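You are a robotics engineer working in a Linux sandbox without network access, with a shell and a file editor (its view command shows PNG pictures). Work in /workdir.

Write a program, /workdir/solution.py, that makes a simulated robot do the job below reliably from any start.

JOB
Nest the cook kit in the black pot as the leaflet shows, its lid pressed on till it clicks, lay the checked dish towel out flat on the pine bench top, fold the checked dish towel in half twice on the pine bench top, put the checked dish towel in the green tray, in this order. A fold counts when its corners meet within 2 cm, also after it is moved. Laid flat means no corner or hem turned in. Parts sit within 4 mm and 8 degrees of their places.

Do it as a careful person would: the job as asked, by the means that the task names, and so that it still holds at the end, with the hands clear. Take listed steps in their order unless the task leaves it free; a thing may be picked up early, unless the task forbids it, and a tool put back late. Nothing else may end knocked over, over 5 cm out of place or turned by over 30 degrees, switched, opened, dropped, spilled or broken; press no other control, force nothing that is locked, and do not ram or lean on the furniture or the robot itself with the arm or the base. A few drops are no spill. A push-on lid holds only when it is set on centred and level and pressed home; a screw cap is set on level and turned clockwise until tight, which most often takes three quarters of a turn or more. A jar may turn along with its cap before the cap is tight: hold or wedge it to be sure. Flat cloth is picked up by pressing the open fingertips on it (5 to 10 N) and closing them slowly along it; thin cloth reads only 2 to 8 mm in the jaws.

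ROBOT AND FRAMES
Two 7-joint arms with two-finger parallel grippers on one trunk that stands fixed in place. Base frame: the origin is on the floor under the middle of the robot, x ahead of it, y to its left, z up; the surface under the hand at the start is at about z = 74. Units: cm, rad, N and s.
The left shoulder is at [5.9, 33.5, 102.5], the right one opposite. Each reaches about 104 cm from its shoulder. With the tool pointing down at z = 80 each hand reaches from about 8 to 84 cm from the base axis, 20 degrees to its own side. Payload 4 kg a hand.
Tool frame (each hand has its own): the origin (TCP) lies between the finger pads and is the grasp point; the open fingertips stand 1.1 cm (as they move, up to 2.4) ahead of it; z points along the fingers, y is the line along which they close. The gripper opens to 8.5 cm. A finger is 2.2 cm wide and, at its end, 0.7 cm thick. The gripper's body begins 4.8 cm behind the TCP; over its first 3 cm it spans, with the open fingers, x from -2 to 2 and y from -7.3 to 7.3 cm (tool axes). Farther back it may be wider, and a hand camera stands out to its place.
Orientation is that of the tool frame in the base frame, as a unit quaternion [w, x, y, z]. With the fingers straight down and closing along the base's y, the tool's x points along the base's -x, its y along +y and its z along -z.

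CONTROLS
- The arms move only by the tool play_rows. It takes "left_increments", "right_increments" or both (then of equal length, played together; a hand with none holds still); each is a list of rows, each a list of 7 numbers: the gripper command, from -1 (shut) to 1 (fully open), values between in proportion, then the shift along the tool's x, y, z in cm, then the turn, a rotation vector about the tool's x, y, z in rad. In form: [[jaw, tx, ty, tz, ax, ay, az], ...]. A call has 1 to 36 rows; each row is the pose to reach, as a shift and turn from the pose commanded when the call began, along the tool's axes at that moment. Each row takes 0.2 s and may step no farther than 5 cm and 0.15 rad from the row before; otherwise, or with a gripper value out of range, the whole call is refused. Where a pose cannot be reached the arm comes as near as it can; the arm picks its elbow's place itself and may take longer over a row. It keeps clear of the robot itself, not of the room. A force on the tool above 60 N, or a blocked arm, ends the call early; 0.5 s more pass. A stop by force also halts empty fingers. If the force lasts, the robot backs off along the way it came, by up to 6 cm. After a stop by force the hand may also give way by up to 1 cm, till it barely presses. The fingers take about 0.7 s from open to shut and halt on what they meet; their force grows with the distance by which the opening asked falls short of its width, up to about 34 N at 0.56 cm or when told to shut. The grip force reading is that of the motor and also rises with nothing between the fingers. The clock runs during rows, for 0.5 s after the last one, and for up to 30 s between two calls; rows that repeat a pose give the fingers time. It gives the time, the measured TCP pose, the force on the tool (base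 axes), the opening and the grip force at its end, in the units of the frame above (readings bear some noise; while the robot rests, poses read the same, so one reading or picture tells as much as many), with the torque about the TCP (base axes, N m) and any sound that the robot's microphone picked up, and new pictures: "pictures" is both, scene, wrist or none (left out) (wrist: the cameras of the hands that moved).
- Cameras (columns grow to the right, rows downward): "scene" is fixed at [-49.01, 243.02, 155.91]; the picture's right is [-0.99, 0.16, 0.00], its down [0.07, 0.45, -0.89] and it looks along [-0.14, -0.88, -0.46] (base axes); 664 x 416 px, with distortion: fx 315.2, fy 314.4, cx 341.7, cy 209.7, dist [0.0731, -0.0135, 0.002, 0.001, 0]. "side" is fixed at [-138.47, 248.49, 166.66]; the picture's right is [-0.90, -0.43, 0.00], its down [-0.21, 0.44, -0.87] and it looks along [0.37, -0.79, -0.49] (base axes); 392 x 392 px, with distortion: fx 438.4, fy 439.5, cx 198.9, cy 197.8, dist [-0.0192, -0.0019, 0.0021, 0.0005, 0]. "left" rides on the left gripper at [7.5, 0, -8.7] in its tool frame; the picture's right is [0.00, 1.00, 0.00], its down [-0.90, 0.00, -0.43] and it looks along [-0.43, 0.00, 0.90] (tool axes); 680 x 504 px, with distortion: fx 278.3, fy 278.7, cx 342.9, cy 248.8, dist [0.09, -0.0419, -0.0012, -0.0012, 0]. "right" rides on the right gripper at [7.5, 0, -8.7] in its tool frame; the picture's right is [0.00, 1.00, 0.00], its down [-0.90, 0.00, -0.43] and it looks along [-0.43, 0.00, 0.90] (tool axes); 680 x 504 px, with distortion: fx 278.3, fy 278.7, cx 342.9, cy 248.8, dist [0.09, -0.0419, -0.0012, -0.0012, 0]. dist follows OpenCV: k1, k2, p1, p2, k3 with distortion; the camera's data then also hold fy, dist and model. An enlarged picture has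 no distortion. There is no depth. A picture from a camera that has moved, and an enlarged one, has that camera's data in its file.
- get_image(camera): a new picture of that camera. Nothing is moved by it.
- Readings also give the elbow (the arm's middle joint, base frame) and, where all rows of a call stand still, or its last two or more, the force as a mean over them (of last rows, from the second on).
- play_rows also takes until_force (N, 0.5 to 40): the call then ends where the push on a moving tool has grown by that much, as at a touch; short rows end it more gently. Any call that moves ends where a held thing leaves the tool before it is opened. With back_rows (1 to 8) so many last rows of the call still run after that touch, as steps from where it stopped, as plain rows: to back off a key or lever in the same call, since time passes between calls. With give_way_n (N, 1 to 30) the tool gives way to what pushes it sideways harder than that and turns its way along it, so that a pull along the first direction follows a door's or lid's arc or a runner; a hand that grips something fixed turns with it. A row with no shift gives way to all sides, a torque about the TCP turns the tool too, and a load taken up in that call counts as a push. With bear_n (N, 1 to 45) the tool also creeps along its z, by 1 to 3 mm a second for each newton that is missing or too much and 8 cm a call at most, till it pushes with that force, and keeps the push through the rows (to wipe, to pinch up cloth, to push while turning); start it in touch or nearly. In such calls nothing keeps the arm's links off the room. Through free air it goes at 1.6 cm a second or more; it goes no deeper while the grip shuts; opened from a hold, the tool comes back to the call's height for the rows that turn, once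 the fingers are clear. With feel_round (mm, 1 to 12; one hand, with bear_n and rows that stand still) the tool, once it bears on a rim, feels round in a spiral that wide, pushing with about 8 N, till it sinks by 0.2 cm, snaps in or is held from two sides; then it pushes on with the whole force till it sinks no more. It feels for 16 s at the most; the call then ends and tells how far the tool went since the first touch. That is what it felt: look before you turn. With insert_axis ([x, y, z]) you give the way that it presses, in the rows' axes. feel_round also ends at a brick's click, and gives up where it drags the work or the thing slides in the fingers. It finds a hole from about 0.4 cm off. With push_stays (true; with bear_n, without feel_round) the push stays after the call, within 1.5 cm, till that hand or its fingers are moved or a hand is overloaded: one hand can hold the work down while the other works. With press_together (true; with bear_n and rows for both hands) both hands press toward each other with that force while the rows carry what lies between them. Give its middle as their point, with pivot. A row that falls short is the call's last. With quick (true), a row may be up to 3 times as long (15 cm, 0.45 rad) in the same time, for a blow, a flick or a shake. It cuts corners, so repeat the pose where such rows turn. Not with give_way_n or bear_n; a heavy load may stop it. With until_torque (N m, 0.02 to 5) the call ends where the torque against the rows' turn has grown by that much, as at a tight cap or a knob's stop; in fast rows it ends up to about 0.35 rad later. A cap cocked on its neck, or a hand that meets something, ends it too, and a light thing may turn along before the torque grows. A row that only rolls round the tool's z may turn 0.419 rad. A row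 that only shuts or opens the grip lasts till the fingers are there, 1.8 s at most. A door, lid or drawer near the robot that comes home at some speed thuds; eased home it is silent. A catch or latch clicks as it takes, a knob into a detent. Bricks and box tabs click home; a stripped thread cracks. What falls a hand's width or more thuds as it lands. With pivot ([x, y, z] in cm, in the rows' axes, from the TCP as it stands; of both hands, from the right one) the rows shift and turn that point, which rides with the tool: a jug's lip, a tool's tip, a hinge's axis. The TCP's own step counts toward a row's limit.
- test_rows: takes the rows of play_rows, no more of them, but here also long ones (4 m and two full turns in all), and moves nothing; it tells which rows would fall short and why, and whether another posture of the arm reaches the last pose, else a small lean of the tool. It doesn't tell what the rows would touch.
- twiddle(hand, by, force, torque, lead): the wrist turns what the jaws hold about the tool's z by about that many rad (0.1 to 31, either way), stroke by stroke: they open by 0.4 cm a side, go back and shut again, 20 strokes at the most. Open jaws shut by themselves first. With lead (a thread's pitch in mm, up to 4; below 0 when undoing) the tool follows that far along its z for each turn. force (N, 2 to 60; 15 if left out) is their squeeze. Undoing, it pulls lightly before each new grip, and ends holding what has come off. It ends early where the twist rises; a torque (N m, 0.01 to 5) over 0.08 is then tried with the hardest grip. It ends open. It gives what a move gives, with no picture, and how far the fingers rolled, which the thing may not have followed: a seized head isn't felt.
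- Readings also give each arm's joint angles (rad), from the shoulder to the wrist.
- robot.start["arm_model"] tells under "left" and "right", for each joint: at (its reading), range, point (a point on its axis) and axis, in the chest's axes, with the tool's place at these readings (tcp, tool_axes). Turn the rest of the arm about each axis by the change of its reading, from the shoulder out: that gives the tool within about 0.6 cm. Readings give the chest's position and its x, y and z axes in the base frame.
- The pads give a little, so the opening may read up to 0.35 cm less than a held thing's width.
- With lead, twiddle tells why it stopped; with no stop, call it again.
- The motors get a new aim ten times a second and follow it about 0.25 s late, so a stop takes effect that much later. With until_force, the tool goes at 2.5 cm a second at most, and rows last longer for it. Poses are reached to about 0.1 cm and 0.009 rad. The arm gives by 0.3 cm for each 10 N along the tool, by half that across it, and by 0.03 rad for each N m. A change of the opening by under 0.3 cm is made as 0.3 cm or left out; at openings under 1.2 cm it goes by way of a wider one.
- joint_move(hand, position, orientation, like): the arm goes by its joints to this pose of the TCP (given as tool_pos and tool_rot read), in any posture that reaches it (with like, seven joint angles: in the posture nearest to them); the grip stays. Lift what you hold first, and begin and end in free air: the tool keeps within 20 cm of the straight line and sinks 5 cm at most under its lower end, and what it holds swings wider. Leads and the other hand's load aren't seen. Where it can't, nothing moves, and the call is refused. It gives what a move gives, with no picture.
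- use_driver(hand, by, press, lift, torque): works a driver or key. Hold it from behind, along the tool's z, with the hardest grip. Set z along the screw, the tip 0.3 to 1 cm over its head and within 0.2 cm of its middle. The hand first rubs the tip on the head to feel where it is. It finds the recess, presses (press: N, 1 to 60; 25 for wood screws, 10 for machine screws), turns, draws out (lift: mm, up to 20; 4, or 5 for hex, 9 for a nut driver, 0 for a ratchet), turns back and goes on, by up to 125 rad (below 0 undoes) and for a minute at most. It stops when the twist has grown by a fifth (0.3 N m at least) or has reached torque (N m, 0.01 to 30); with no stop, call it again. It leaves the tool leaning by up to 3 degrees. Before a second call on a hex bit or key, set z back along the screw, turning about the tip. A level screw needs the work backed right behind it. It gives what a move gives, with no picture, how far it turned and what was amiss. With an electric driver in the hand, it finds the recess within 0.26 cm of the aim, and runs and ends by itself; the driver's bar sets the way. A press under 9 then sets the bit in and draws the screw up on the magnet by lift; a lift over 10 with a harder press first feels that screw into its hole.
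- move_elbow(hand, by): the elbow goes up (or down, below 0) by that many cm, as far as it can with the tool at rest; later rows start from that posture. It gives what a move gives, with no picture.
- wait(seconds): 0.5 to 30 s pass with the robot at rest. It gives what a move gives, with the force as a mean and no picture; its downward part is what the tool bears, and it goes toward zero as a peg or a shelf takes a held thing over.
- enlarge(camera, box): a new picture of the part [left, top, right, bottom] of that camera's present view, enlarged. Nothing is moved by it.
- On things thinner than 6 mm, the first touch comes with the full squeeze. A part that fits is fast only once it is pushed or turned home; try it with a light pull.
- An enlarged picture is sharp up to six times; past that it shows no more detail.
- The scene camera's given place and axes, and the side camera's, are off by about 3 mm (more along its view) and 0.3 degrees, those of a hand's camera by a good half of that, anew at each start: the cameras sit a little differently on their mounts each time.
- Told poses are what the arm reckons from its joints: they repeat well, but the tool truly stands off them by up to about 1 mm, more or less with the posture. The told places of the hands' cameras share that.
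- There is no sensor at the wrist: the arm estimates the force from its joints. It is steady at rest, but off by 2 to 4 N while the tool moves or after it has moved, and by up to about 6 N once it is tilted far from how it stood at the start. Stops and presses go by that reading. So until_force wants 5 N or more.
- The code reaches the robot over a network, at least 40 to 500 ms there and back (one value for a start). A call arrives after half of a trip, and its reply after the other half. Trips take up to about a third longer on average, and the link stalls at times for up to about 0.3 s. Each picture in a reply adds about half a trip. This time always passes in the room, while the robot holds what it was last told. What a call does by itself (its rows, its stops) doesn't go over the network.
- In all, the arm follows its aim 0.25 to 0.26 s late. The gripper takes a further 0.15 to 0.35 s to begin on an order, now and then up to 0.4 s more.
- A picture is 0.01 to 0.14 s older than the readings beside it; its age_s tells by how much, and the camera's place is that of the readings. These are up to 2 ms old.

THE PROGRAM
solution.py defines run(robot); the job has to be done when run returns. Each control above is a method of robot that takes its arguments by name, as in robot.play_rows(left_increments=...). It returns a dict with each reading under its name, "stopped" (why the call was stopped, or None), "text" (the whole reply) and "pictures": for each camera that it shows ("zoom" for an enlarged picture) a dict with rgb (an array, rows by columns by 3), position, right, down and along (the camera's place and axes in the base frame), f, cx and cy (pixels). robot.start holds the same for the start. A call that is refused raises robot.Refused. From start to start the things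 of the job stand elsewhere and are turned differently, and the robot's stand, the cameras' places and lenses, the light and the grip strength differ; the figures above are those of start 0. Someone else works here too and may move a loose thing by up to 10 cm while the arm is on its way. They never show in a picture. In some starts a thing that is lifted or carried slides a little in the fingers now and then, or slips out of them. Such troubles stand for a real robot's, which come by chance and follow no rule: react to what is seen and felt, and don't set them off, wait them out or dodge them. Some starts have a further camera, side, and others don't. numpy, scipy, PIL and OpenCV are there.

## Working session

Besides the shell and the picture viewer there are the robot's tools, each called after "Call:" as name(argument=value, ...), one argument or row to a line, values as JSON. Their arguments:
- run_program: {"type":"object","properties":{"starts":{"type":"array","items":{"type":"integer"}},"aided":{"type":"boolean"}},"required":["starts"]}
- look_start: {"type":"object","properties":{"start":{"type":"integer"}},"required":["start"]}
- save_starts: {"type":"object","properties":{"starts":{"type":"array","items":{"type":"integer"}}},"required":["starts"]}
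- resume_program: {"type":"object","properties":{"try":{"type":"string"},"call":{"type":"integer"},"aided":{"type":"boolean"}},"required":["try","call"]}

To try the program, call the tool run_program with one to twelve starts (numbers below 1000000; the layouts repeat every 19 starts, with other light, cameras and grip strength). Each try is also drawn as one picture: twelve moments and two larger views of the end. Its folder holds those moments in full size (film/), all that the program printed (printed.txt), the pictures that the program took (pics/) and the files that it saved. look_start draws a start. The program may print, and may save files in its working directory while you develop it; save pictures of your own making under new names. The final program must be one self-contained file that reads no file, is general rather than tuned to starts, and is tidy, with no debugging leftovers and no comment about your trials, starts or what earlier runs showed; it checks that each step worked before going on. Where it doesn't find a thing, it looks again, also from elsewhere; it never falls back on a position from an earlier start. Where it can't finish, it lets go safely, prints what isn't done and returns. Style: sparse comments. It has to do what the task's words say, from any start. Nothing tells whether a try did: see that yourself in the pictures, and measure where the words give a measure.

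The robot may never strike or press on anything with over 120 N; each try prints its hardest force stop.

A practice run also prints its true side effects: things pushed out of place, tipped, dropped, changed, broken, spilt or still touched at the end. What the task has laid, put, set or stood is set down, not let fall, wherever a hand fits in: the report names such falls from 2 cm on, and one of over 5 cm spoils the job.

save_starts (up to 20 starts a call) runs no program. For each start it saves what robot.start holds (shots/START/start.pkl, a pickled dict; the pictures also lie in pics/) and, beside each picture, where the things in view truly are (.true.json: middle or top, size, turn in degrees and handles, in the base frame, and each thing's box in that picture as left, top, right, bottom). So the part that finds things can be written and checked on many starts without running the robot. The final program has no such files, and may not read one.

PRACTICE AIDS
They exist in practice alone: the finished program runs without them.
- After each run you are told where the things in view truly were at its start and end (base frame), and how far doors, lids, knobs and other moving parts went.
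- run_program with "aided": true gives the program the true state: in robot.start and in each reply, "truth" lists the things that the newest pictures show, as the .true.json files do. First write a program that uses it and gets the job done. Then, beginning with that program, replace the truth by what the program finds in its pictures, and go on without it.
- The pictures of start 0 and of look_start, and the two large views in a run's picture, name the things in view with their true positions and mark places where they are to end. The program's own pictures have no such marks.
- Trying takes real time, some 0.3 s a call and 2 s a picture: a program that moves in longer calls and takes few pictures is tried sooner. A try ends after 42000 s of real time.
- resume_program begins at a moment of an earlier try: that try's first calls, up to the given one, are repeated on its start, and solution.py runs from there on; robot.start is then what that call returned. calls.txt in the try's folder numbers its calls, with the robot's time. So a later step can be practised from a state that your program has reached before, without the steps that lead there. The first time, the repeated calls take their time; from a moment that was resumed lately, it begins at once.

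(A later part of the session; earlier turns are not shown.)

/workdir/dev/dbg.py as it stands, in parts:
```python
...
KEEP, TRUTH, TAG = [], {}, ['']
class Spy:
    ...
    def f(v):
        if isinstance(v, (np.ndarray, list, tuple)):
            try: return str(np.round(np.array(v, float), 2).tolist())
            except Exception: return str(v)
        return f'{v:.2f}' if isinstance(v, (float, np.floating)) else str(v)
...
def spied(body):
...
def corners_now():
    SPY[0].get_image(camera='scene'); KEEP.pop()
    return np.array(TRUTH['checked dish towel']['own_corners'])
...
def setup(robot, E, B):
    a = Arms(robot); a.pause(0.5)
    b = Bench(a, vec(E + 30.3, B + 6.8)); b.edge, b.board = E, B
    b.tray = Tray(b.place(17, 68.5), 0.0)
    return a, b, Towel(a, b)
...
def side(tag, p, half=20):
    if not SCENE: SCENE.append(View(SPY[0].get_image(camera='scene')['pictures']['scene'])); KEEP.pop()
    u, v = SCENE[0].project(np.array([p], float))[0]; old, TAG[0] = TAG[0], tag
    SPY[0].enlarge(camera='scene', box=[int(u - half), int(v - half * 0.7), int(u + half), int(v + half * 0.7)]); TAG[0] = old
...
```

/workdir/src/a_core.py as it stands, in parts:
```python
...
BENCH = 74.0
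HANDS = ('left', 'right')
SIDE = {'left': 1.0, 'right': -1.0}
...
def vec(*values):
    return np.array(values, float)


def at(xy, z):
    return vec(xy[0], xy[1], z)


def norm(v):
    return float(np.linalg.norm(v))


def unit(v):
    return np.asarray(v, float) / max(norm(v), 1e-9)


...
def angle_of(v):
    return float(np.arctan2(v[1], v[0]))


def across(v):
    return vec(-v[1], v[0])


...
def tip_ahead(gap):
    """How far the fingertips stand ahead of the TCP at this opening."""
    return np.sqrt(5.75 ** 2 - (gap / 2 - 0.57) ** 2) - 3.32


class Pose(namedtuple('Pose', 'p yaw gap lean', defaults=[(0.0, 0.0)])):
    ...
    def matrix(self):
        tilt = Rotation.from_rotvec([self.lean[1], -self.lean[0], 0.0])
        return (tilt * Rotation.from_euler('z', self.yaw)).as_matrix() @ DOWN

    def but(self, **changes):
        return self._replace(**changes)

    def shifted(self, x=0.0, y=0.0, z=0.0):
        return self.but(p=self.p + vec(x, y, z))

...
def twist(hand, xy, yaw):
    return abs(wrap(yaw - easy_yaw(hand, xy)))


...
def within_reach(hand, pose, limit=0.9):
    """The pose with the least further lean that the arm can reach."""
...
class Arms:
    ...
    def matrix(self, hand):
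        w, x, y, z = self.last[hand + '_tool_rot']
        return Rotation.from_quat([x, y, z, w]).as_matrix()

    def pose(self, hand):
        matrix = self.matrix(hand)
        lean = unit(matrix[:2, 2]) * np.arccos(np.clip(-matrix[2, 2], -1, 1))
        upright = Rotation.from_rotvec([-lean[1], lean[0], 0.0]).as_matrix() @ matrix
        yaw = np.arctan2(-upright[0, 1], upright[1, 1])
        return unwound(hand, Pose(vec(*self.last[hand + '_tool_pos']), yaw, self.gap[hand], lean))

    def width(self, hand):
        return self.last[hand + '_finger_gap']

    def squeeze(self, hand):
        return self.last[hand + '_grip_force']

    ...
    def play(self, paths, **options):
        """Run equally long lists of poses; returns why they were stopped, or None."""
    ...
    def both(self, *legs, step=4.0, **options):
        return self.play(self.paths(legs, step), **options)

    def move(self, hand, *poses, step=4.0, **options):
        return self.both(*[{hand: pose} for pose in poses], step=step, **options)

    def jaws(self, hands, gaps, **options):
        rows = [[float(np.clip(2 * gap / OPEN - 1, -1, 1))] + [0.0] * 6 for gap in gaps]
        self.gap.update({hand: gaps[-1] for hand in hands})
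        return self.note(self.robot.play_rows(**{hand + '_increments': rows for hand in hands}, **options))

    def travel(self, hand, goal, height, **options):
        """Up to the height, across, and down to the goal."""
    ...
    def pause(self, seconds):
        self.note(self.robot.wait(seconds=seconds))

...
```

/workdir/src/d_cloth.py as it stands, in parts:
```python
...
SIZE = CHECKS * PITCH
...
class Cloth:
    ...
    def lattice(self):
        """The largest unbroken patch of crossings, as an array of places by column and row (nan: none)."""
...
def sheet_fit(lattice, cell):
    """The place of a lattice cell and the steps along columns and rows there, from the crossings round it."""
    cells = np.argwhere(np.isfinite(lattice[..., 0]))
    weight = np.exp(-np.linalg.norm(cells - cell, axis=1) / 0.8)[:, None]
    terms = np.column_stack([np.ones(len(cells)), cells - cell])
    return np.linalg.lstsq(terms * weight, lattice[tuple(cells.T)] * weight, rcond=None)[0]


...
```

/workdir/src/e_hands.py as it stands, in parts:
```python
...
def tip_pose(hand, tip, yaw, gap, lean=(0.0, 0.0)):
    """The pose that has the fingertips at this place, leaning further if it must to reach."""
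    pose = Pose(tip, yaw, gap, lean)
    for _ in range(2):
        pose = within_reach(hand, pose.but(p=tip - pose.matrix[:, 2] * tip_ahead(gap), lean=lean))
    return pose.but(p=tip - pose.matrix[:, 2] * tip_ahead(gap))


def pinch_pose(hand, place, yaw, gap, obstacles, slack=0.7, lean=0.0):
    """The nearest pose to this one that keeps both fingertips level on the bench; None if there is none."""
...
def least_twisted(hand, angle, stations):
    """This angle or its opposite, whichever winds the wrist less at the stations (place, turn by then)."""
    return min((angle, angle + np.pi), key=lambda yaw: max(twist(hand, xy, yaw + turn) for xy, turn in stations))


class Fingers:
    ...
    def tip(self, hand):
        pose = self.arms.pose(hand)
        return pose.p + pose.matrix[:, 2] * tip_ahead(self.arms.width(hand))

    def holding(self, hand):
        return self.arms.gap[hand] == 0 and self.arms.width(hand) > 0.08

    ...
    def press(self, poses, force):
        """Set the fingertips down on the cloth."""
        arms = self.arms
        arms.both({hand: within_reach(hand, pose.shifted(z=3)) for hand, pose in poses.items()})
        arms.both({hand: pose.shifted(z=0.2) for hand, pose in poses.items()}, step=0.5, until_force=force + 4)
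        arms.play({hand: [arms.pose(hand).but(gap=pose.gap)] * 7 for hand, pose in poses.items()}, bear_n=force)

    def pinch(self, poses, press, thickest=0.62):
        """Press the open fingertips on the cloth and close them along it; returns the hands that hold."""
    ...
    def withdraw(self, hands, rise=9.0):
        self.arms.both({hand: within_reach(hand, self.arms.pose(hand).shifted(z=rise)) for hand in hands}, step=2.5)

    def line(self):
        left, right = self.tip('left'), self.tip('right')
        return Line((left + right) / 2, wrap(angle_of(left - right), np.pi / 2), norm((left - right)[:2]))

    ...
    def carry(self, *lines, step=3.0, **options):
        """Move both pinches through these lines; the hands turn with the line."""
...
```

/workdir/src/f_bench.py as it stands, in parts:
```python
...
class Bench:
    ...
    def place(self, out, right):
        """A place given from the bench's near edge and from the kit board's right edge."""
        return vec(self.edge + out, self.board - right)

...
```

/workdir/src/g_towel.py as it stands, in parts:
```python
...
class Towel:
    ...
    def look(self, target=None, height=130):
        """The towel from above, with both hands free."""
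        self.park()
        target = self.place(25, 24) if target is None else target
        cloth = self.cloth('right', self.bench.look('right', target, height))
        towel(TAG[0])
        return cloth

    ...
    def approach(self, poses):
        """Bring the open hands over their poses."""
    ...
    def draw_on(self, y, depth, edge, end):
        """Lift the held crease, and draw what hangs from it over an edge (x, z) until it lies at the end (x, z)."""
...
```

```bash
cd /workdir && cat dev/dbg.py dev/t.py dev/t_p8.py dev/lg.sh dev/tops.py dev/tagpics.py dev/raw.py mk.sh; ls runs | tail -20; ls runs/072_start120; nproc
```

```text
# ================================================================ development hooks
import pickle, traceback, os, time as _time
KEEP, TRUTH, TAG = [], {}, ['']

class Spy:
    def __init__(s, robot):
        s._r = robot; s.Refused = robot.Refused; s.start = robot.start; s.now = dict(robot.start); s._note(robot.start); s.n = 0
    def _note(s, r):
        for t in r.get('truth') or []: TRUTH[t['name']] = t
        if 'left_tool_pos' in r: s.now = {k: v for k, v in r.items() if k not in ('pictures', 'truth', 'arm_model')}
        if r.get('pictures'):
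            pics = {k: dict(p, rgb=cv2.imencode('.png', np.ascontiguousarray(p['rgb']))[1]) for k, p in r['pictures'].items() if k not in ('scene', 'side')}
            KEEP.append({'pictures': pics, 'truth': r.get('truth'), 'last': s.now, 'tag': TAG[0]})
        for x in (r.get('text') or '').split('\n'):
            if 'out of reach' in x or 'heard' in x or ('stopped' in x and 'force on the tool changed' not in x): log('   !!', x[:170])
        return r
    def __getattr__(s, name):
        f = getattr(s._r, name)
        def call(**kw):
            s.n += name != 'test_rows'
            return s._note(f(**kw)) if name != 'test_rows' else f(**kw)
        return call

SPY, LOG = [None], []
def log(*a):
    s = SPY[0]
    def f(v):
        if isinstance(v, (np.ndarray, list, tuple)):
            try: return str(np.round(np.array(v, float), 2).tolist())
            except Exception: return str(v)
        return f'{v:.2f}' if isinstance(v, (float, np.floating)) else str(v)
    LOG.append((f"[{s.n} {s.now.get('time', 0):.0f}s p{len(KEEP) - 1}] " if s else '') + ' '.join(f(v) for v in a))

def spied(body):
    def run(robot):
        SPY[0] = Spy.__new__(Spy); SPY[0].n = 0; SPY[0].now = {}; SPY[0].__init__(robot)
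        try:
            body(SPY[0])
        except Exception:
            log(traceback.format_exc()); print(traceback.format_exc().strip().split('\n')[-1][-200:])
        finally:
            pickle.dump(KEEP, open('keep.pkl', 'wb')); open('log.txt', 'w').write('\n'.join(LOG) + '\n')
    return run

TRUE_NAME = {'pot': 'black billy pot', 'windscreen ring': 'windscreen ring', 'brass dish': 'brass dish', 'can stove': 'purple can stove', 'flame cover': 'orange flame cover', 'fuel measure': 'white fuel measure', 'lid': 'billy lid'}
def T(part): return np.array(TRUTH.get(TRUE_NAME[part.name], {}).get('centre', [np.nan] * 3)[:2])
def TZ(part): return TRUTH.get(TRUE_NAME[part.name], {}).get('centre', [np.nan] * 3)[2] - part.height / 2
def towel(tag=''):
    t = TRUTH['checked dish towel']; C = np.array(t['own_corners'])
    log(tag, 'towel', ' '.join('%.0f,%.0f,%.1f' % (c[0], c[1], c[2] - 74) for c in C), t['lies_open'], 'top %.1f' % (t['top_z'] - 74), 'sides', ' '.join('%.1f' % norm(C[i] - C[i - 1]) for i in range(4))); return C
def corners_now():
    SPY[0].get_image(camera='scene'); KEEP.pop()
    return np.array(TRUTH['checked dish towel']['own_corners'])
def folds(tag):
    C = corners_now() if tag in ('laid', 'hang') else np.array(TRUTH['checked dish towel']['own_corners'])
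    if np.ptp(C[:, :2], axis=0).max() > 20:
        C = C[np.argsort(-C[:, 1])]; P = [c[np.argsort(-c[:, 2])] for c in (C[:2], C[2:])]
        log('RESULT', tag, 'bottom-top L', np.round(P[0][1] - P[0][0], 1), 'R', np.round(P[1][1] - P[1][0], 1))
    elif tag == 'hang':
        log('RESULT', tag, np.round(C - C.mean(0), 1))
    else:
        log('  by index', np.round(C - vec(*C.mean(0)[:2], 74), 1))
        C = C[np.argsort(-C[:, 2])]
        log('RESULT', tag, 'max %.1f' % max(norm((a - b)[:2]) for a in C for b in C), np.round(C[1:] - C[0], 1))
def laid(*a):
    C = corners_now(); t = TRUTH['checked dish towel']
    log('RESULT lay', *a, t['lies_open'], 'top %.1f' % (t['top_z'] - 74), ' '.join('%.1f' % norm(C[i] - C[i - 1]) for i in range(4)))
def aimed(poses):
    if TAG[0] == 'fold1':
        C = np.array(TRUTH['checked dish towel']['own_corners'])[:, :2]
        M = [(C[i] + C[i - 1]) / 2 for i in range(4) if norm(C[i] - C[i - 1]) > 39]
        if len(M) == 2:
            tips = {h: (p.p + p.matrix[:, 2] * tip_ahead(p.gap))[:2] for h, p in poses.items()}
            n = across(unit(M[0] - M[1])); n *= np.sign(n @ across(tips['left'] - tips['right']))
            log('RESULT aim back', [(t - M[0]) @ n for t in tips.values()])
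import random as _random
VARIANT = {}
def pick(name, options):
    v = _random.SystemRandom().choice(options); log('RESULT pick', name, v) if name != 'style' else 0; return v
FIX = {}
_pick = pick
def pick(name, options): return _pick(name, [FIX[name]] if name in FIX else options)
def setup(robot, E, B):
    a = Arms(robot); a.pause(0.5)
    b = Bench(a, vec(E + 30.3, B + 6.8)); b.edge, b.board = E, B
    b.tray = Tray(b.place(17, 68.5), 0.0)
    return a, b, Towel(a, b)
def closeups(arms):
    if FIX.get('close'):
        for h in HANDS: arms.look(h, (270, 280, 410, 384))
def show(tag):
    C = corners_now(); log('RESULT', tag, np.round(C - vec(0, 0, 74), 1), 'top %.1f' % (TRUTH['checked dish towel']['top_z'] - 74), 'max %.1f' % max(norm(p - q) for p in C for q in C)); return C
SCENE = []
def side(tag, p, half=20):
    if not SCENE: SCENE.append(View(SPY[0].get_image(camera='scene')['pictures']['scene'])); KEEP.pop()
    u, v = SCENE[0].project(np.array([p], float))[0]; old, TAG[0] = TAG[0], tag
    SPY[0].enlarge(camera='scene', box=[int(u - half), int(v - half * 0.7), int(u + half), int(v + half * 0.7)]); TAG[0] = old
def one_fold(a, f, place, ridge, gap, press, depth, y, E, hand='right'):
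    pose = pinch_pose(hand, place, ridge, gap, [], 0.0, 0.0)
    a.travel(hand, within_reach(hand, pose.shifted(z=8)), 90)
    f.pinch({hand: pose}, press, (0, 0)); show('pinched')
    tip = f.tip(hand); high = BENCH + depth + 3
    f.lead(hand, at(tip, high), step=2.0); a.pause(0.5); show('hang')
    f.lead(hand, vec(E + 20, y, high), turn=wrap(np.pi / 2 - a.pose(hand).yaw, 0, np.pi)); side('hang', (E + 20, y, 86), 26)
    f.lead(hand, vec(E - 3, y, high), step=2.5); a.pause(0.8); end = E + depth + 6
    f.lead(hand, vec(E - 3, y, high - 8), vec(end - 7, y, BENCH + 4), vec(end - 1, y, BENCH + 1.5), vec(end, y, BENCH + 0.8), step=1.5); show('laid')
    a.jaws([hand], [2.0] * 2); a.move(hand, a.pose(hand).shifted(x=2.6), step=0.7); f.withdraw([hand])
def press_slide(a, f, hand, place, yaw, gap, shift, press=3):
    pose = pinch_pose(hand, place, yaw, gap, [], 0.0, 0.0)
    a.travel(hand, within_reach(hand, pose.shifted(z=4)), 88)
    a.move(hand, pose.shifted(z=0.5), step=0.5, until_force=10)
    a.play({hand: [a.pose(hand).but(gap=gap)] * 5}, bear_n=press)
    a.move(hand, a.pose(hand).shifted(*shift), step=0.6, bear_n=press)
    f.withdraw([hand])
def restore(a, f, spots=(10.5,)):
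    for along in spots:
        C = corners_now()[:, :2]; L, R = (C[1] + C[2]) / 2, (C[0] + C[3]) / 2
        places = {'left': L + vec(along, -2.5), 'right': R + vec(along, 2.5)}
        poses = {h: pinch_pose(h, p, SIDE[h] * np.pi / 2, 8.4, [], 0.0, -0.15) for h, p in places.items()}
        a.both({h: within_reach(h, a.pose(h).but(p=p.p + vec(0, 6 * SIDE[h], 9))) for h, p in poses.items()})
        a.both(*[{h: within_reach(h, p.shifted(y=y * SIDE[h], z=r)) for h, p in poses.items()} for y, r in ((6, 9), (0, 9), (0, 2))])
        a.both({h: p.shifted(z=0.3) for h, p in poses.items()}, step=0.7, until_force=10)
        a.play({h: [a.pose(h).but(gap=8.4)] * 5 for h in HANDS}, bear_n=3)
        goal = {'left': vec(29.3, -22 + 18.2), 'right': vec(29.3, -22 - 18.2)}
        a.both({h: a.pose(h).shifted(*(goal[h] - c)) for h, c in zip(HANDS, (L, R))}, step=1.0, bear_n=3)
        f.withdraw(HANDS)
        if np.ptp(corners_now()[:, 1]) > 35: break
def shape(tag):
    C = corners_now(); P = C[:, :2]; u = (P[1] - P[0] + P[2] - P[3]) / 2; w = (P[3] - P[0] + P[2] - P[1]) / 2
    log('RESULT', tag, 'shear %.2f' % (w @ unit(u)), 'diag', [norm(P[0] - P[2]), norm(P[1] - P[3])]); return P
def quad(tag):
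    C = corners_now(); log('RESULT', tag, 'max %.1f' % max(norm(p - q) for p in C for q in C), np.round(C - C.mean(0), 1), 'at', np.round(C.mean(0) - vec(0, 0, 74), 1), 'top %.1f' % (TRUTH['checked dish towel']['top_z'] - 74))

def body(robot):
    a = Arms(robot)
    a.square_up('left', camera_pose('left', (56, 24), 126, np.pi)); a.square_up('right', camera_pose('right', (56, -36), 126, np.pi))
    pine = pine_colour(a.look('left'))
    k = Kit(a)
    try:
        k.run(); log('RESULT kit ok')
    except Failed as e:
        log('RESULT kit FAILED', e)
    b = Bench(a, k.pot); b.pine['left'] = pine; TAG[0] = 'bench'
    b.survey(); Towel(a, b).run()

run = spied(body)

def claim(name, n):
    for i in range(n):
        try:
            os.mkdir('/tmp/claim_%s_%d' % (name, i)); return i
        except FileExistsError: pass
    return _random.SystemRandom().randrange(n)
def body(robot):
    V = dict(press=16, row=0.05, off=0.0, gap=6.5, lift=0); V.update(VARIANTS[claim(NAME, len(VARIANTS))]); print(V)
    a, b, t = setup(robot, *EB); f = t.fingers; t.layers = 2
    cloth = t.look(t.place(18, 22), 118); lattice = cloth.lattice()
    if lattice[4, -1, 0] < lattice[4, 0, 0]: lattice = lattice[:, ::-1]
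    C0 = corners_now()
    ends = [sheet_fit(lattice, (4, row))[0] - vec(0, off) for row, off in ((V['row'], V['off']), (4.45, 0))]
    P = t.line_pinches(ends, V['gap'])
    if V['row'] > 0.4: P = {h: p._replace(lean=p.lean * 1.5) for h, p in P.items()}
    poses = t.poses_for(P)
    poses['left'] = poses['left'].but(yaw=poses['left'].yaw - np.pi)
    a.travel('left', within_reach('left', poses['left'].shifted(x=-3, y=20, z=16)), 96)
    t.approach(poses)
    def snap(tag):
        TAG[0] = tag; a.look('left', (275, 240, 405, 336)); print(tag, np.round(corners_now() - C0, 1)[:, 1], [a.width(h) for h in HANDS], [a.squeeze(h) for h in HANDS])
    f.press(poses, V['press']); hands = HANDS
    a.move('left', a.pose('left').shifted(y=0.2), bear_n=V['press']); snap('pressed')
    for g in (V['gap'] - 0.9, V['gap'] - 1.8, 1.0, 0.0):
        f.stroke(hands, g, V['press'], 2); snap('g%.1f' % g)
    for _ in range(3):
        if a.squeeze('left') > 15 and a.width('left') < 0.62: break
        a.jaws(['left'], [a.width('left') + 0.35, 0, 0, 0], bear_n=V['press']); snap('again')
    a.both({h: a.pose(h).shifted(z=2.0) for h in hands}); snap('up')
    f.carry(f.line()._replace(middle=at(f.line().middle, 95))); a.pause(0.5); C = corners_now(); snap('hang')
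    print('hang z', np.round(C[:, 2] - C[:, 2].max(), 1), 'x', np.round(C[:, 0] - C[:, 0].min(), 1))
NAME, EB = 'i', (21.75, 2.0)
VARIANTS = [dict(off=0.55, row=0.15, gap=3.8, press=11)]
run = spied(body)
cd /workdir; R=${1:-$(ls runs | tail -1)}; cat runs/$R*/log.txt | sed 's/^\[\([0-9]*\)[^]]*\] */\1 /; s/RESULT //; s/, /,/g' | grep -v "${2:-zzzz}" | cut -c1-170
"""Rectified views of a run's pictures: tops.py RUN [cols] [first] [last] [x0 x1 y0 y1]"""
import os
exec(open('/workdir/dev/lib.py').read())
def top(e, box=(16, 80, -55, 10), cell=0.2, marks=True):
    cam = next(iter(e['pictures'])); v = View(pic(e, cam))
    g = Grid((box[0], box[2]), (box[1], box[3]), cell)
    c, seen = v.sample(g.points(74.2)); im = bgr(c * seen[..., None])
    for p in tr(e).get('checked dish towel', {}).get('own_corners', []) if marks else []:
        i = g.index(p); cv2.circle(im, (int(i[1]), int(i[0])), 3, (0, 0, 255), 1)
    return np.ascontiguousarray(im[::-1, ::-1])
def sheet(ims, cols, out='/workdir/v/o.png'):
    h = max(i.shape[0] for i in ims); w = max(i.shape[1] for i in ims)
    ims = [np.pad(i, ((0, h - i.shape[0] + 2), (0, w - i.shape[1] + 2), (0, 0))) for i in ims]
    while len(ims) % cols: ims.append(ims[0] * 0)
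    cv2.imwrite(out, np.vstack([np.hstack(ims[i:i + cols]) for i in range(0, len(ims), cols)]))
def label(im, text):
    cv2.putText(im, text, (3, 13), 0, 0.45, (255, 0, 255), 1); return im
if __name__ == '__main__':
    A = sys.argv[1:]
    R = sorted(os.listdir('/workdir/runs'))[-1] if A[0] == '-' else A[0]
    K = load(R); lo, hi = (int(A[2]), int(A[3])) if len(A) > 3 else (0, 999)
    box = tuple(map(float, A[4:8])) if len(A) > 7 else (16, 80, -55, 10)
    cell = float(A[8]) if len(A) > 8 else 0.25
    sheet([label(top(e, box, cell), f'{i} {e["tag"]}') for i, e in enumerate(K) if lo <= i <= hi and e['tag']], int(A[1]))
"""tagpics.py RUNPREFIX tag which cols cell half : rectified pictures round the towel"""
exec(open('/workdir/dev/tops.py').read().split("if __name__")[0])
import glob
pre, tag, which, cols, cell, half = sys.argv[1], sys.argv[2], eval(sys.argv[3]), int(sys.argv[4]), float(sys.argv[5]), float(sys.argv[6])
ims = []
for R in sorted(glob.glob('/workdir/runs/' + pre + '*')):
    K = load(os.path.basename(R)); I = [i for i, e in enumerate(K) if e['tag'] == tag and e['pictures']]
    for w in which:
        try: i = I[w]
        except IndexError: continue
        e = K[i]; t = tr(e).get('checked dish towel') or tr(K[i - 1])['checked dish towel']
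        c = np.mean(t['own_corners'], 0) + (2, -2, 0) if tag == 'stack' else np.array(t.get('centre'))
        box = (c[0] - half, c[0] + half, c[1] - half, c[1] + half); im = top(e, box, cell, False); g = Grid((box[0], box[2]), (box[1], box[3]), cell)
        for k, p in enumerate(t['own_corners']):
            j = g.index(p); q = (int(g.shape[1] - 1 - j[1]), int(g.shape[0] - 1 - j[0])); cv2.circle(im, q, 3, (0, 0, 255), 1); cv2.putText(im, str(k), (q[0] + 3, q[1] + 10), 0, 0.35, (0, 0, 255), 1)
        ims.append(label(im, f'{R[-3:]}:{i}'))
sheet(ims, cols)
"""raw.py RUN cols width [indices]"""
exec(open('/workdir/dev/tops.py').read().split("if __name__")[0])
R = sorted(os.listdir('/workdir/runs'))[-1] if sys.argv[1] == '-' else sys.argv[1]
K = load(R); I = eval('[' + sys.argv[4] + ']') if len(sys.argv) > 4 else range(len(K)); w = int(sys.argv[3]); ims = []
for i in I:
    if i < len(K) and K[i]["pictures"] and K[i]["tag"]:
        im = bgr(pic(K[i])); ims.append(label(cv2.resize(im, (w, im.shape[0] * w // im.shape[1]), interpolation=cv2.INTER_AREA), f'{i} {K[i]["tag"]}'))
sheet(ims, int(sys.argv[2]))
cd /workdir; cat src/*.py dev/dbg.py ${1:-dev/t.py} > solution.py; python3 -c "import ast;ast.parse(open('solution.py').read())"
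072_start121
072_start122
072_start123
073_start120
074_start120
075_start120
076_start120
077_start120
078_start120
079_start120
080_start120
081_start120
082_start120
083_start120
084_start120
085_start120
086_start120
087_start120
088_start120
089_start120
calls.txt
film
film.png
keep.pkl
log.txt
pics
printed.txt
solution.py
2
```

```bash
cd /workdir && cat > dev/t_x1.py <<'EOF'

def claim(name, n):
    for i in range(n):
        try:
            os.mkdir('/tmp/claim_%s_%d' % (name, i)); return i
        except FileExistsError: pass
    return _random.SystemRandom().randrange(n)
def body(robot):
    V = dict(press=9, out=0.6, gap=5.0, move=1.0, tilt=0.04); V.update(VARIANTS[claim(NAME, len(VARIANTS))]); print(V)
    a, b, t = setup(robot, *EB); f = t.fingers; t.layers = 2
    cloth = t.look(t.place(18, 22), 118); lattice = cloth.lattice()
    if lattice[4, -1, 0] < lattice[4, 0, 0]: lattice = lattice[:, ::-1]
    C0 = corners_now()
    hem, crease = sheet_fit(lattice, (4, -0.5))[0], sheet_fit(lattice, (4, 4.45))[0]
    way = unit(crease - hem); place = hem + way * (V['gap'] / 2 - V['out'])
    right = pinch_pose('right', crease, angle_of(-way), 6.5, [], 0.0, -0.3)
    yaw = least_twisted('left', angle_of(way) + np.pi / 2, [(place, 0), (t.place(-3, 5), -np.pi / 2), (t.place(24, 5), -np.pi / 2)])
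    left = tip_pose('left', at(place, BENCH + 0.2), yaw, V['gap'], way * V['tilt'])
    print('yaw', yaw, right.lean)
    a.travel('left', within_reach('left', left.shifted(x=-3, y=20, z=16)), 96)
    a.both({'left': left.shifted(z=14), 'right': within_reach('right', right.shifted(x=3, z=14))}, {'left': left.shifted(z=6), 'right': right.shifted(z=6)})
    def snap(tag):
        TAG[0] = tag; a.look('left', (260, 220, 420, 340)); print(tag, np.round(corners_now() - C0, 1)[:, 0], np.round([a.width(h) for h in HANDS], 2), np.round([a.squeeze(h) for h in HANDS]))
    f.press({'left': left}, V['press']); snap('pressed')
    for g in (V['gap'] - 1.5, 1.5, 0.0):
        here = a.pose('left')
        a.play({'left': [here.but(p=here.p - here.matrix[:, 2] * (tip_ahead(n) - tip_ahead(here.gap)) + at(way * V['move'] * (here.gap - n) / 2, 0), gap=n)
                         for n in [*np.linspace(here.gap, g, 4)[1:], g]]}, bear_n=V['press']); snap('g%.1f' % g)
    f.pinch({'right': right}, 9)
    a.move('left', a.pose('left').shifted(z=0.4))
    if a.squeeze('left') < 15: a.jaws(['left'], [a.width('left') + 0.35, 0, 0, 0])
    a.both({h: a.pose(h).shifted(z=2.0) for h in HANDS}); snap('up')
    f.carry(f.line()._replace(middle=at(f.line().middle, 95))); a.pause(0.5); C = corners_now(); snap('hang')
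    print('hang z', np.round(C[:, 2] - C[:, 2].max(), 1), 'x', np.round(C[:, 0] - C[:, 0].min(), 1))
    side('hang', at(f.line().middle, 86), 26)
    E, B = EB; t.draw_on(min(B - 14.5, -6), SIZE[0] / 2, (E, BENCH), (E + SIZE[0] / 2 + 6, BENCH))
    TAG[0] = 'end'; t.layers = 4; t.look(t.place(16, 14), 104); C = corners_now(); print('end max %.1f' % max(norm(p - q) for p in C for q in C), np.round(C - C.mean(0), 1).tolist())
NAME, EB = 'xa', (21.75, 2.0)
VARIANTS = [dict(out=0.6, gap=5.3), dict(out=-0.8, gap=4.6, move=0.0, tilt=0.0)]
run = spied(body)
EOF
sh mk.sh dev/t_x1.py
```

```text
(no output)
```

Call:
resume_program(
  try="072_start120",
  call=231,
  aided=true,
)

```text
start 120: the program ran to its end; ended at 542 s after 32 calls; force stops 0; side effects: camp tray was pushed out of place; camp towel is still touched; picture: runs/090_start120/film.png
truly, at the start (base frame, cm): windscreen ring middle [52.2, 21.5, 77.7], turned -166.0 degrees; brass dish middle [29.2, 27.1, 75.9], turned 143.0 degrees; purple can stove middle [41.5, 24.5, 77.2], turned -90.0 degrees; orange flame cover middle [41.3, 7.5, 76.7], turned -90.0 degrees; white fuel measure middle [40.5, 16.2, 75.7], turned -90.0 degrees; billy lid middle [31.3, 10.0, 76.3], turned -90.0 degrees; checked dish towel middle [52.2, -15.7, 76.6], its own corners [[53.8, -29.5, 74.1], [48.5, -17.7, 74.1], [58.5, -6.3, 74.1], [48.2, -20.0, 77.8]], 16% lying open; pine bench top top [61.5, -20.5, 74.0], turned 90.0 degrees; camp tray top [43.7, -54.5, 74.4], turned -82.0 degrees; black billy pot middle [52.3, 8.8, 78.8], turned -90.0 degrees; cook kit board middle [42.5, 16.0, 75.0], turned -90.0 degrees; green tray middle [43.7, -54.5, 75.5], turned -82.0 degrees; cook kit leaflet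 middle [88.7, -26.8, 87.3], turned -91.0 degrees
truly, at the end (base frame, cm): billy lid middle [52.6, 8.7, 83.4], turned -90.0 degrees; checked dish towel middle [33.4, -21.7, 85.4], its own corners [[34.8, -20.0, 82.9], [34.2, -19.9, 82.6], [29.4, -21.4, 83.2], [33.3, -19.8, 84.2]], 16% lying open; pine bench top top [61.5, -20.5, 74.0], turned 90.0 degrees; camp tray top [38.7, -66.5, 74.4], turned -90.0 degrees; black billy pot middle [52.6, 8.7, 78.8], turned -90.0 degrees; cook kit leaflet middle [88.7, -26.8, 87.3], turned -91.0 degrees; green camp t-shirt middle [71.1, -56.0, 77.5], its own corners (two of the hem, then the upper outer ends) [[79.2, -56.5, 74.2], [71.6, -58.3, 74.1], [69.5, -46.2, 74.1], [77.2, -63.3, 74.3]], the middle of its top edge [61.9, -50.7, 74.2], 17% lying open; cook kit board middle [42.5, 16.0, 75.0], turned -90.0 degrees
{'press': 9, 'out': 0.6, 'gap': 5.3, 'move': 1.0, 'tilt': 0.04}
yaw 1.5450671303503232 [ 0.29990071 -0.00771791]
pressed [0. 0. 0. 0.] [5.39 6.51] [2. 0.]
g3.8 [ 0.  -0.2 -0.2 -0.1] [3.88 6.51] [2. 0.]
g1.5 [-0.2 -0.4 -0.4 -0.2] [1.96 6.51] [3. 0.]
g0.0 [-0.2 -0.5 -0.5 -0.2] [0.45 6.51] [10.  0.]
up [-0.3 -0.5 -0.5 -0.3] [0.32 0.  ] [31. 25.]
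<run_path>.Upset: None
```

```bash
cd /workdir && python3 dev/raw.py - 3 420 && sh dev/lg.sh | tail -12
```

```text
    body(SPY[0])
    ~~~~^^^^^^^^
  File "solution.py",line 1773,in body
    f.carry(f.line()._replace(middle=at(f.line().middle,95))); a.pause(0.5); C = corners_now(); snap('hang')
    ~~~~~~~^^^^^^^^^^^^^^^^^^^^^^^^^^^^^^^^^^^^^^^^^^^^^^^^^^^
  File "solution.py",line 1068,in carry
    self.check(HANDS,stopped)
    ~~~~~~~~~~^^^^^^^^^^^^^^^^
  File "solution.py",line 1042,in check
    raise Upset(stopped)
<run_path>.Upset: None
```

View /workdir/v/o.png

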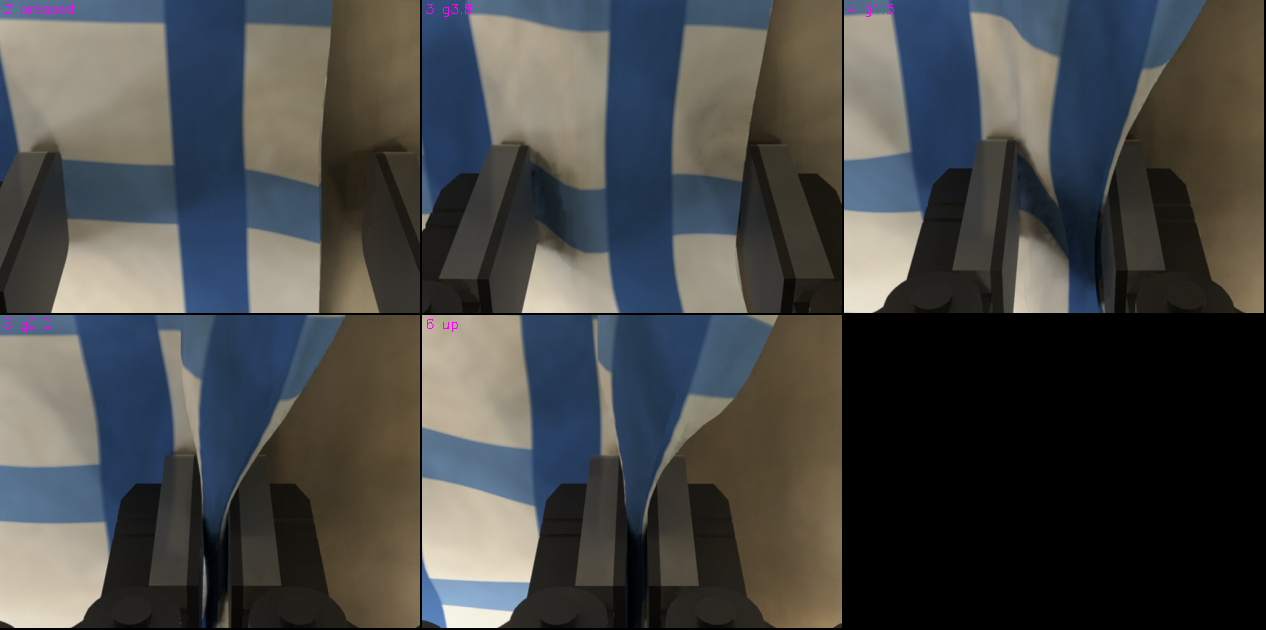

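```bash
cd /workdir && sed -i "s/\[\], 0.0, -0.3)/[], 0.0, 0.3)/; s/NAME, EB = 'xa'/NAME, EB = 'xb'/" dev/t_x1.py && sh mk.sh dev/t_x1.py
```

```text
(no output)
```

Call:
resume_program(
  try="072_start120",
  call=231,
  aided=true,
)

```text
start 120: the program ran to its end; ended at 593 s after 57 calls; force stops 0; side effects: camp tray was pushed out of place; picture: runs/091_start120/film.png
truly, at the start (base frame, cm): windscreen ring middle [52.2, 21.5, 77.7], turned -166.0 degrees; brass dish middle [29.2, 27.1, 75.9], turned 143.0 degrees; purple can stove middle [41.5, 24.5, 77.2], turned -90.0 degrees; orange flame cover middle [41.3, 7.5, 76.7], turned -90.0 degrees; white fuel measure middle [40.5, 16.2, 75.7], turned -90.0 degrees; billy lid middle [31.3, 10.0, 76.3], turned -90.0 degrees; checked dish towel middle [52.2, -15.7, 76.6], its own corners [[53.8, -29.5, 74.1], [48.5, -17.7, 74.1], [58.5, -6.3, 74.1], [48.2, -20.0, 77.8]], 16% lying open; pine bench top top [61.5, -20.5, 74.0], turned 90.0 degrees; camp tray top [43.7, -54.5, 74.4], turned -82.0 degrees; black billy pot middle [52.3, 8.8, 78.8], turned -90.0 degrees; cook kit board middle [42.5, 16.0, 75.0], turned -90.0 degrees; green tray middle [43.7, -54.5, 75.5], turned -82.0 degrees; cook kit leaflet middle [88.7, -26.8, 87.3], turned -91.0 degrees
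truly, at the end (base frame, cm): billy lid middle [52.6, 8.7, 83.4], turned -90.0 degrees; checked dish towel middle [41.5, -11.6, 74.6], its own corners [[30.3, -2.4, 74.1], [37.8, -0.2, 74.2], [38.6, 1.5, 74.1], [31.5, -2.1, 74.2]], 28% lying open; pine bench top top [61.5, -20.5, 74.0], turned 90.0 degrees; camp tray top [38.7, -66.5, 74.4], turned -90.0 degrees; cook kit board middle [42.5, 16.0, 75.0], turned -90.0 degrees; black billy pot middle [52.6, 8.7, 78.8], turned -90.0 degrees
{'press': 9, 'out': 0.6, 'gap': 5.3, 'move': 1.0, 'tilt': 0.04}
yaw 1.5450671303503232 [-0.29990071  0.00771791]
pressed [0. 0. 0. 0.] [5.39 6.51] [2. 0.]
g3.8 [ 0.  -0.2 -0.2 -0.1] [3.88 6.51] [2. 0.]
g1.5 [-0.2 -0.4 -0.5 -0.2] [1.29 6.51] [2. 0.]
g0.0 [-0.2 -0.4 -0.5 -0.2] [0.49 6.51] [10.  0.]
up [2.5 1.6 1.7 2.3] [0.35 0.63] [21. 31.]
hang [-0.5  0.5 -0.5 -0.9] [0.35 0.63] [21. 31.]
hang z [-1.4 -1.5 -0.9  0. ] x [0.5 1.5 0.  0. ]
end max 9.2 [[-4.2, -1.6, -0.1], [3.2, 0.6, 0.0], [4.1, 2.3, -0.1], [-3.0, -1.3, 0.0]]
```

```bash
cd /workdir && python3 dev/raw.py - 3 420 "6,7,8,9,10" && sh dev/lg.sh | tail -8
```

```text
26 pinched r 0.84/10
27 pinched r 0.73/20
28 pinched r 0.73/22
29 pinched r 0.73/19
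46 hang [[-1.2,-0.4,-1.3],[1.4,-0.8,0.2],[1.4,1.0,0.7],[-1.7,0.2,0.4]]
49 by index [[-4.2,-1.6,0.1],[3.3,0.6,0.2],[4.1,2.3,0.1],[-3.1,-1.3,0.2]]
49 laid max 9.2 [[-6.4,-1.9,0.0],[-7.5,-2.2,-0.1],[0.8,1.7,-0.1]]
56 end towel 30,-2,0.1 38,-0,0.2 39,2,0.1 32,-2,0.2 0.28 top 2.8 sides 1.2 7.8 1.9 8.0
```

View /workdir/v/o.png

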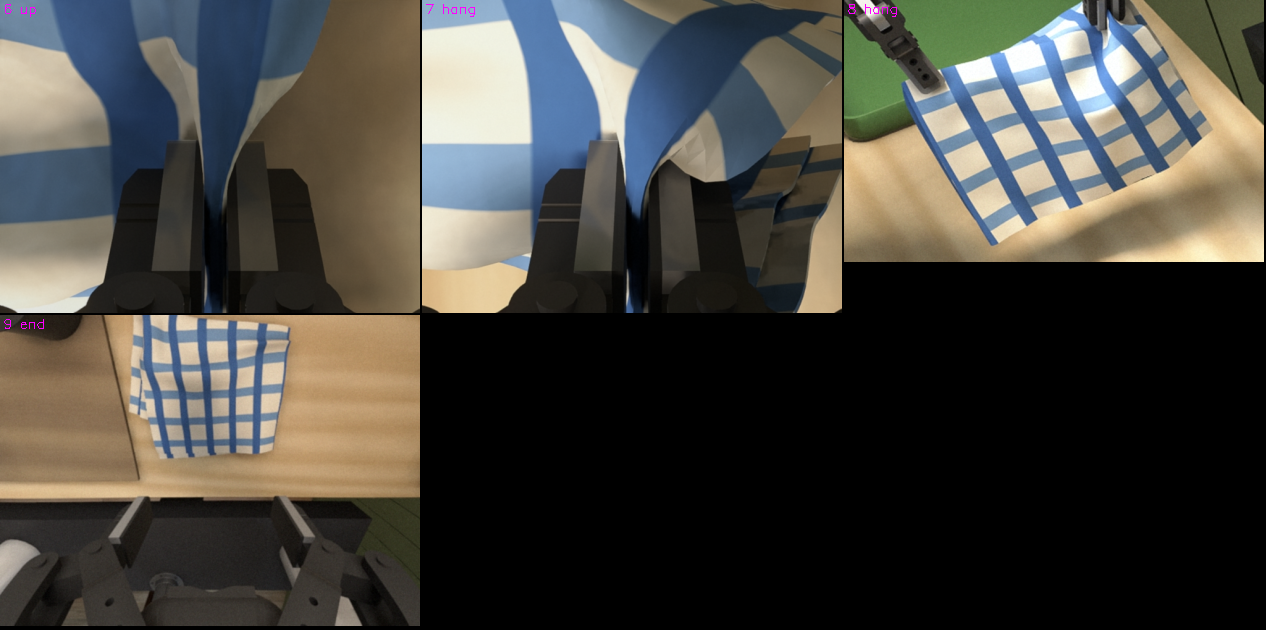

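```bash
cd /workdir && cat > dev/t_y1.py <<'EOF'

def claim(name, n):
    for i in range(n):
        try:
            os.mkdir('/tmp/claim_%s_%d' % (name, i)); return i
        except FileExistsError: pass
    return _random.SystemRandom().randrange(n)
def close_on(a, ways, gap, press, rows, pin=1.0):
    paths = {}
    for h, way in ways.items():
        here = a.pose(h)
        paths[h] = [here.but(p=here.p - here.matrix[:, 2] * (tip_ahead(n) - tip_ahead(here.gap)) + at(way * pin * (here.gap - n) / 2, 0), gap=n)
                    for n in [*np.linspace(here.gap, gap, rows + 1)[1:], gap]]
    a.play(paths, **({'bear_n': press} if press else {})); a.gap.update(dict.fromkeys(ways, gap))
def body(robot):
    V = dict(press=9, out=0.7, d=3.3, tilt=0.05, rows=(0.1, 4.1), leans=(0.05, 0.3), H=10, zend=0.8); V.update(VARIANTS[claim(NAME, len(VARIANTS))]); print(V)
    a, b, t = setup(robot, *EB); f = t.fingers; t.layers = 2
    cloth = t.look(t.place(18, 22), 118); lattice = cloth.lattice()
    if lattice[4, -1, 0] < lattice[4, 0, 0]: lattice = lattice[:, ::-1]
    if lattice[0, 2, 1] < lattice[-1, 2, 1]: lattice = lattice[::-1]
    C0 = corners_now(); print(np.round(C0[:, :2], 1).tolist())
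    gap = V['d'] + V['out']; poses, ways, ends, leans = {}, {}, {}, {}
    for h, row, lean in zip(HANDS, V['rows'], V['leans']):
        m, s = (sheet_fit(lattice, (c, row))[0] for c in (-0.5, 8.5)); way = ways[h] = unit(s - m)
        leans[h] = across(way) * lean * SIDE[h]
        yaw = angle_of(way) + np.pi / 2 * SIDE[h]
        poses[h] = tip_pose(h, at(m + way * (V['d'] - gap / 2), BENCH + 0.2 + 1.1 * np.sin(lean)), yaw, gap, leans[h] + way * V['tilt'])
        ends[h] = s - way * V['d']
    print(leans, [twist(h, p.p, p.yaw) for h, p in poses.items()], [twist(h, ends[h], p.yaw) for h, p in poses.items()])
    a.travel('left', within_reach('left', poses['left'].shifted(x=-3, y=20, z=16)), 96)
    t.approach(poses)
    def snap(tag, hands=('left',), box=(240, 190, 440, 340)):
        TAG[0] = tag
        for h in hands: a.look(h, box)
        print(tag, np.round(corners_now() - vec(*C0[np.argmin(C0[:, 1]), :2], 74), 1).tolist(), np.round([a.width(h) for h in HANDS], 2), np.round([a.squeeze(h) for h in HANDS]))
    f.press(poses, V['press'])
    close_on(a, ways, 0.0, V['press'], 8)
    a.both({h: a.pose(h).shifted(z=0.4) for h in HANDS})
    for _ in range(2):
        weak = [h for h in HANDS if a.squeeze(h) < 15 and f.holding(h)]
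        if weak: print('weak', weak); a.jaws(weak, [max(a.width(h) for h in weak) + 0.35, 0, 0, 0])
    snap('pinched', HANDS)
    starts = {h: f.tip(h) for h in HANDS}; yaws = {h: a.pose(h).yaw for h in HANDS}
    def leg(s, z):
        out = {}
        for h in HANDS:
            L = norm(ends[h] - starts[h][:2]); w = unit(ends[h] - starts[h][:2])
            out[h] = tip_pose(h, at(starts[h][:2] + w * (s if s >= 0 else L + s), BENCH + z), yaws[h], 0.0, vec(0.2 * SIDE[h], 0))
        return out
    H = V['H']
    print(a.both(leg(2, 4), leg(H - 2, H), leg(-14, H), step=1.5)); snap('top'); side('top', at(f.line().middle, 80), 26)
    print(a.both(leg(-H + 1, H - 2), leg(-2, 3), leg(-0.01, V['zend']), step=1.0)); snap('down', HANDS)
    close_on(a, ways, 3.5, 0, 5, -1.0); a.pause(0.5); snap('open', HANDS)
    a.both({h: a.pose(h).shifted(*ways[h] * 4.5) for h in HANDS}, step=0.7); snap('swept')
    f.withdraw(HANDS)
    TAG[0] = 'end'; t.layers = 4; t.look(ends['left'] + vec(8, 5), 104); C = corners_now(); print('end max %.1f' % max(norm(p - q) for p in C for q in C), np.round(C - C.mean(0), 1).tolist())
NAME, EB = 'ya', (21.75, 2.0)
VARIANTS = [dict()]
run = spied(body)
EOF
sh mk.sh dev/t_y1.py
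```

```text
(no output)
```

Call:
resume_program(
  try="072_start120",
  call=231,
  aided=true,
)

```text
start 120: the program ran to its end; ended at 544 s after 37 calls; force stops 0; side effects: camp tray was pushed out of place; picture: runs/092_start120/film.png
truly, at the start (base frame, cm): windscreen ring middle [52.2, 21.5, 77.7], turned -166.0 degrees; brass dish middle [29.2, 27.1, 75.9], turned 143.0 degrees; purple can stove middle [41.5, 24.5, 77.2], turned -90.0 degrees; orange flame cover middle [41.3, 7.5, 76.7], turned -90.0 degrees; white fuel measure middle [40.5, 16.2, 75.7], turned -90.0 degrees; billy lid middle [31.3, 10.0, 76.3], turned -90.0 degrees; checked dish towel middle [52.2, -15.7, 76.6], its own corners [[53.8, -29.5, 74.1], [48.5, -17.7, 74.1], [58.5, -6.3, 74.1], [48.2, -20.0, 77.8]], 16% lying open; pine bench top top [61.5, -20.5, 74.0], turned 90.0 degrees; camp tray top [43.7, -54.5, 74.4], turned -82.0 degrees; black billy pot middle [52.3, 8.8, 78.8], turned -90.0 degrees; cook kit board middle [42.5, 16.0, 75.0], turned -90.0 degrees; green tray middle [43.7, -54.5, 75.5], turned -82.0 degrees; cook kit leaflet middle [88.7, -26.8, 87.3], turned -91.0 degrees
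truly, at the end (base frame, cm): billy lid middle [52.6, 8.7, 83.4], turned -90.0 degrees; checked dish towel middle [39.4, -29.4, 74.5], its own corners [[29.5, -39.4, 74.1], [29.3, -28.1, 74.8], [29.2, -36.9, 76.1], [29.3, -38.7, 74.2]], 28% lying open; pine bench top top [61.5, -20.5, 74.0], turned 90.0 degrees; camp tray top [38.7, -66.5, 74.4], turned -90.0 degrees; green tray middle [38.7, -66.5, 75.5], turned -90.0 degrees
{'press': 9, 'out': 0.7, 'd': 3.3, 'tilt': 0.05, 'rows': (0.1, 4.1), 'leans': (0.05, 0.3), 'H': 10, 'zend': 0.8}
[[29.3, -39.8], [29.4, -4.1], [29.0, -3.9], [29.2, -39.1]]
{'left': array([ 4.99999997e-02, -5.84369392e-06]), 'right': array([-0.29999981,  0.0003417 ])} [2.1531324959776788, 0.5940606280649083] [1.9241953979808166, 0.05537231343562343]
pinched [[0.1, 0.4, 0.1], [0.6, 32.6, 0.4], [0.2, 32.7, 0.5], [0.1, 1.1, 0.2]] [0.35 0.24] [30. 31.]
None
top [[0.1, 0.4, 0.1], [0.3, 18.2, 9.8], [-0.1, 18.3, 9.9], [0.1, 1.1, 0.2]] [0.35 0.24] [31. 30.]
out of reach
down [[0.1, 0.4, 0.1], [0.4, 7.8, 4.0], [0.0, 7.9, 4.0], [0.0, 1.1, 0.2]] [0.35 0.24] [31. 30.]
open [[0.1, 0.4, 0.1], [1.1, 8.6, 3.6], [0.6, 8.5, 3.7], [0.1, 1.1, 0.2]] [1.44 1.44] [0. 0.]
swept [[0.2, 0.4, 0.1], [1.0, 9.1, 4.1], [-0.1, 2.8, 2.1], [0.0, 1.1, 0.2]] [3.57 3.53] [0. 0.]
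end max 11.3 [[0.2, -3.6, -0.7], [-0.0, 7.7, 0.0], [-0.1, -1.1, 1.3], [-0.0, -2.9, -0.6]]
```

```bash
cd /workdir && python3 dev/raw.py - 4 380 "*range(2,20)" && sh dev/lg.sh | tail -8
```

```text
4 towel 29,-40,0.1 29,-4,0.1 29,-4,0.2 29,-39,0.2 0.50 top 1.1 sides 0.7 35.7 0.5 35.2
21 !! left hand out of reach,approached as far as the arm can: row 14 (row 14: the arm would meet the other arm; short by 1.0 cm and 0.0 rad)
25 !! left hand out of reach,approached as far as the arm can: row 2 (row 2: the arm would meet the other arm; short by 0.5 cm and 0.0 rad)
30 !! left hand out of reach,approached as far as the arm can: row 1 (row 1: the arm would meet the other arm; short by 0.5 cm and 0.0 rad)
33 !! left hand out of reach,approached as far as the arm can: row 1 (row 1: the arm would meet the other arm; short by 1.8 cm and 0.0 rad)
34 !! left hand out of reach,approached as far as the arm can: row 1 (row 1: the arm would meet the other arm; short by 3.3 cm and 0.0 rad)
36 end towel 30,-39,0.1 29,-28,0.8 29,-37,2.1 29,-39,0.2 0.28 top 3.4 sides 0.7 11.3 8.9 2.6
```

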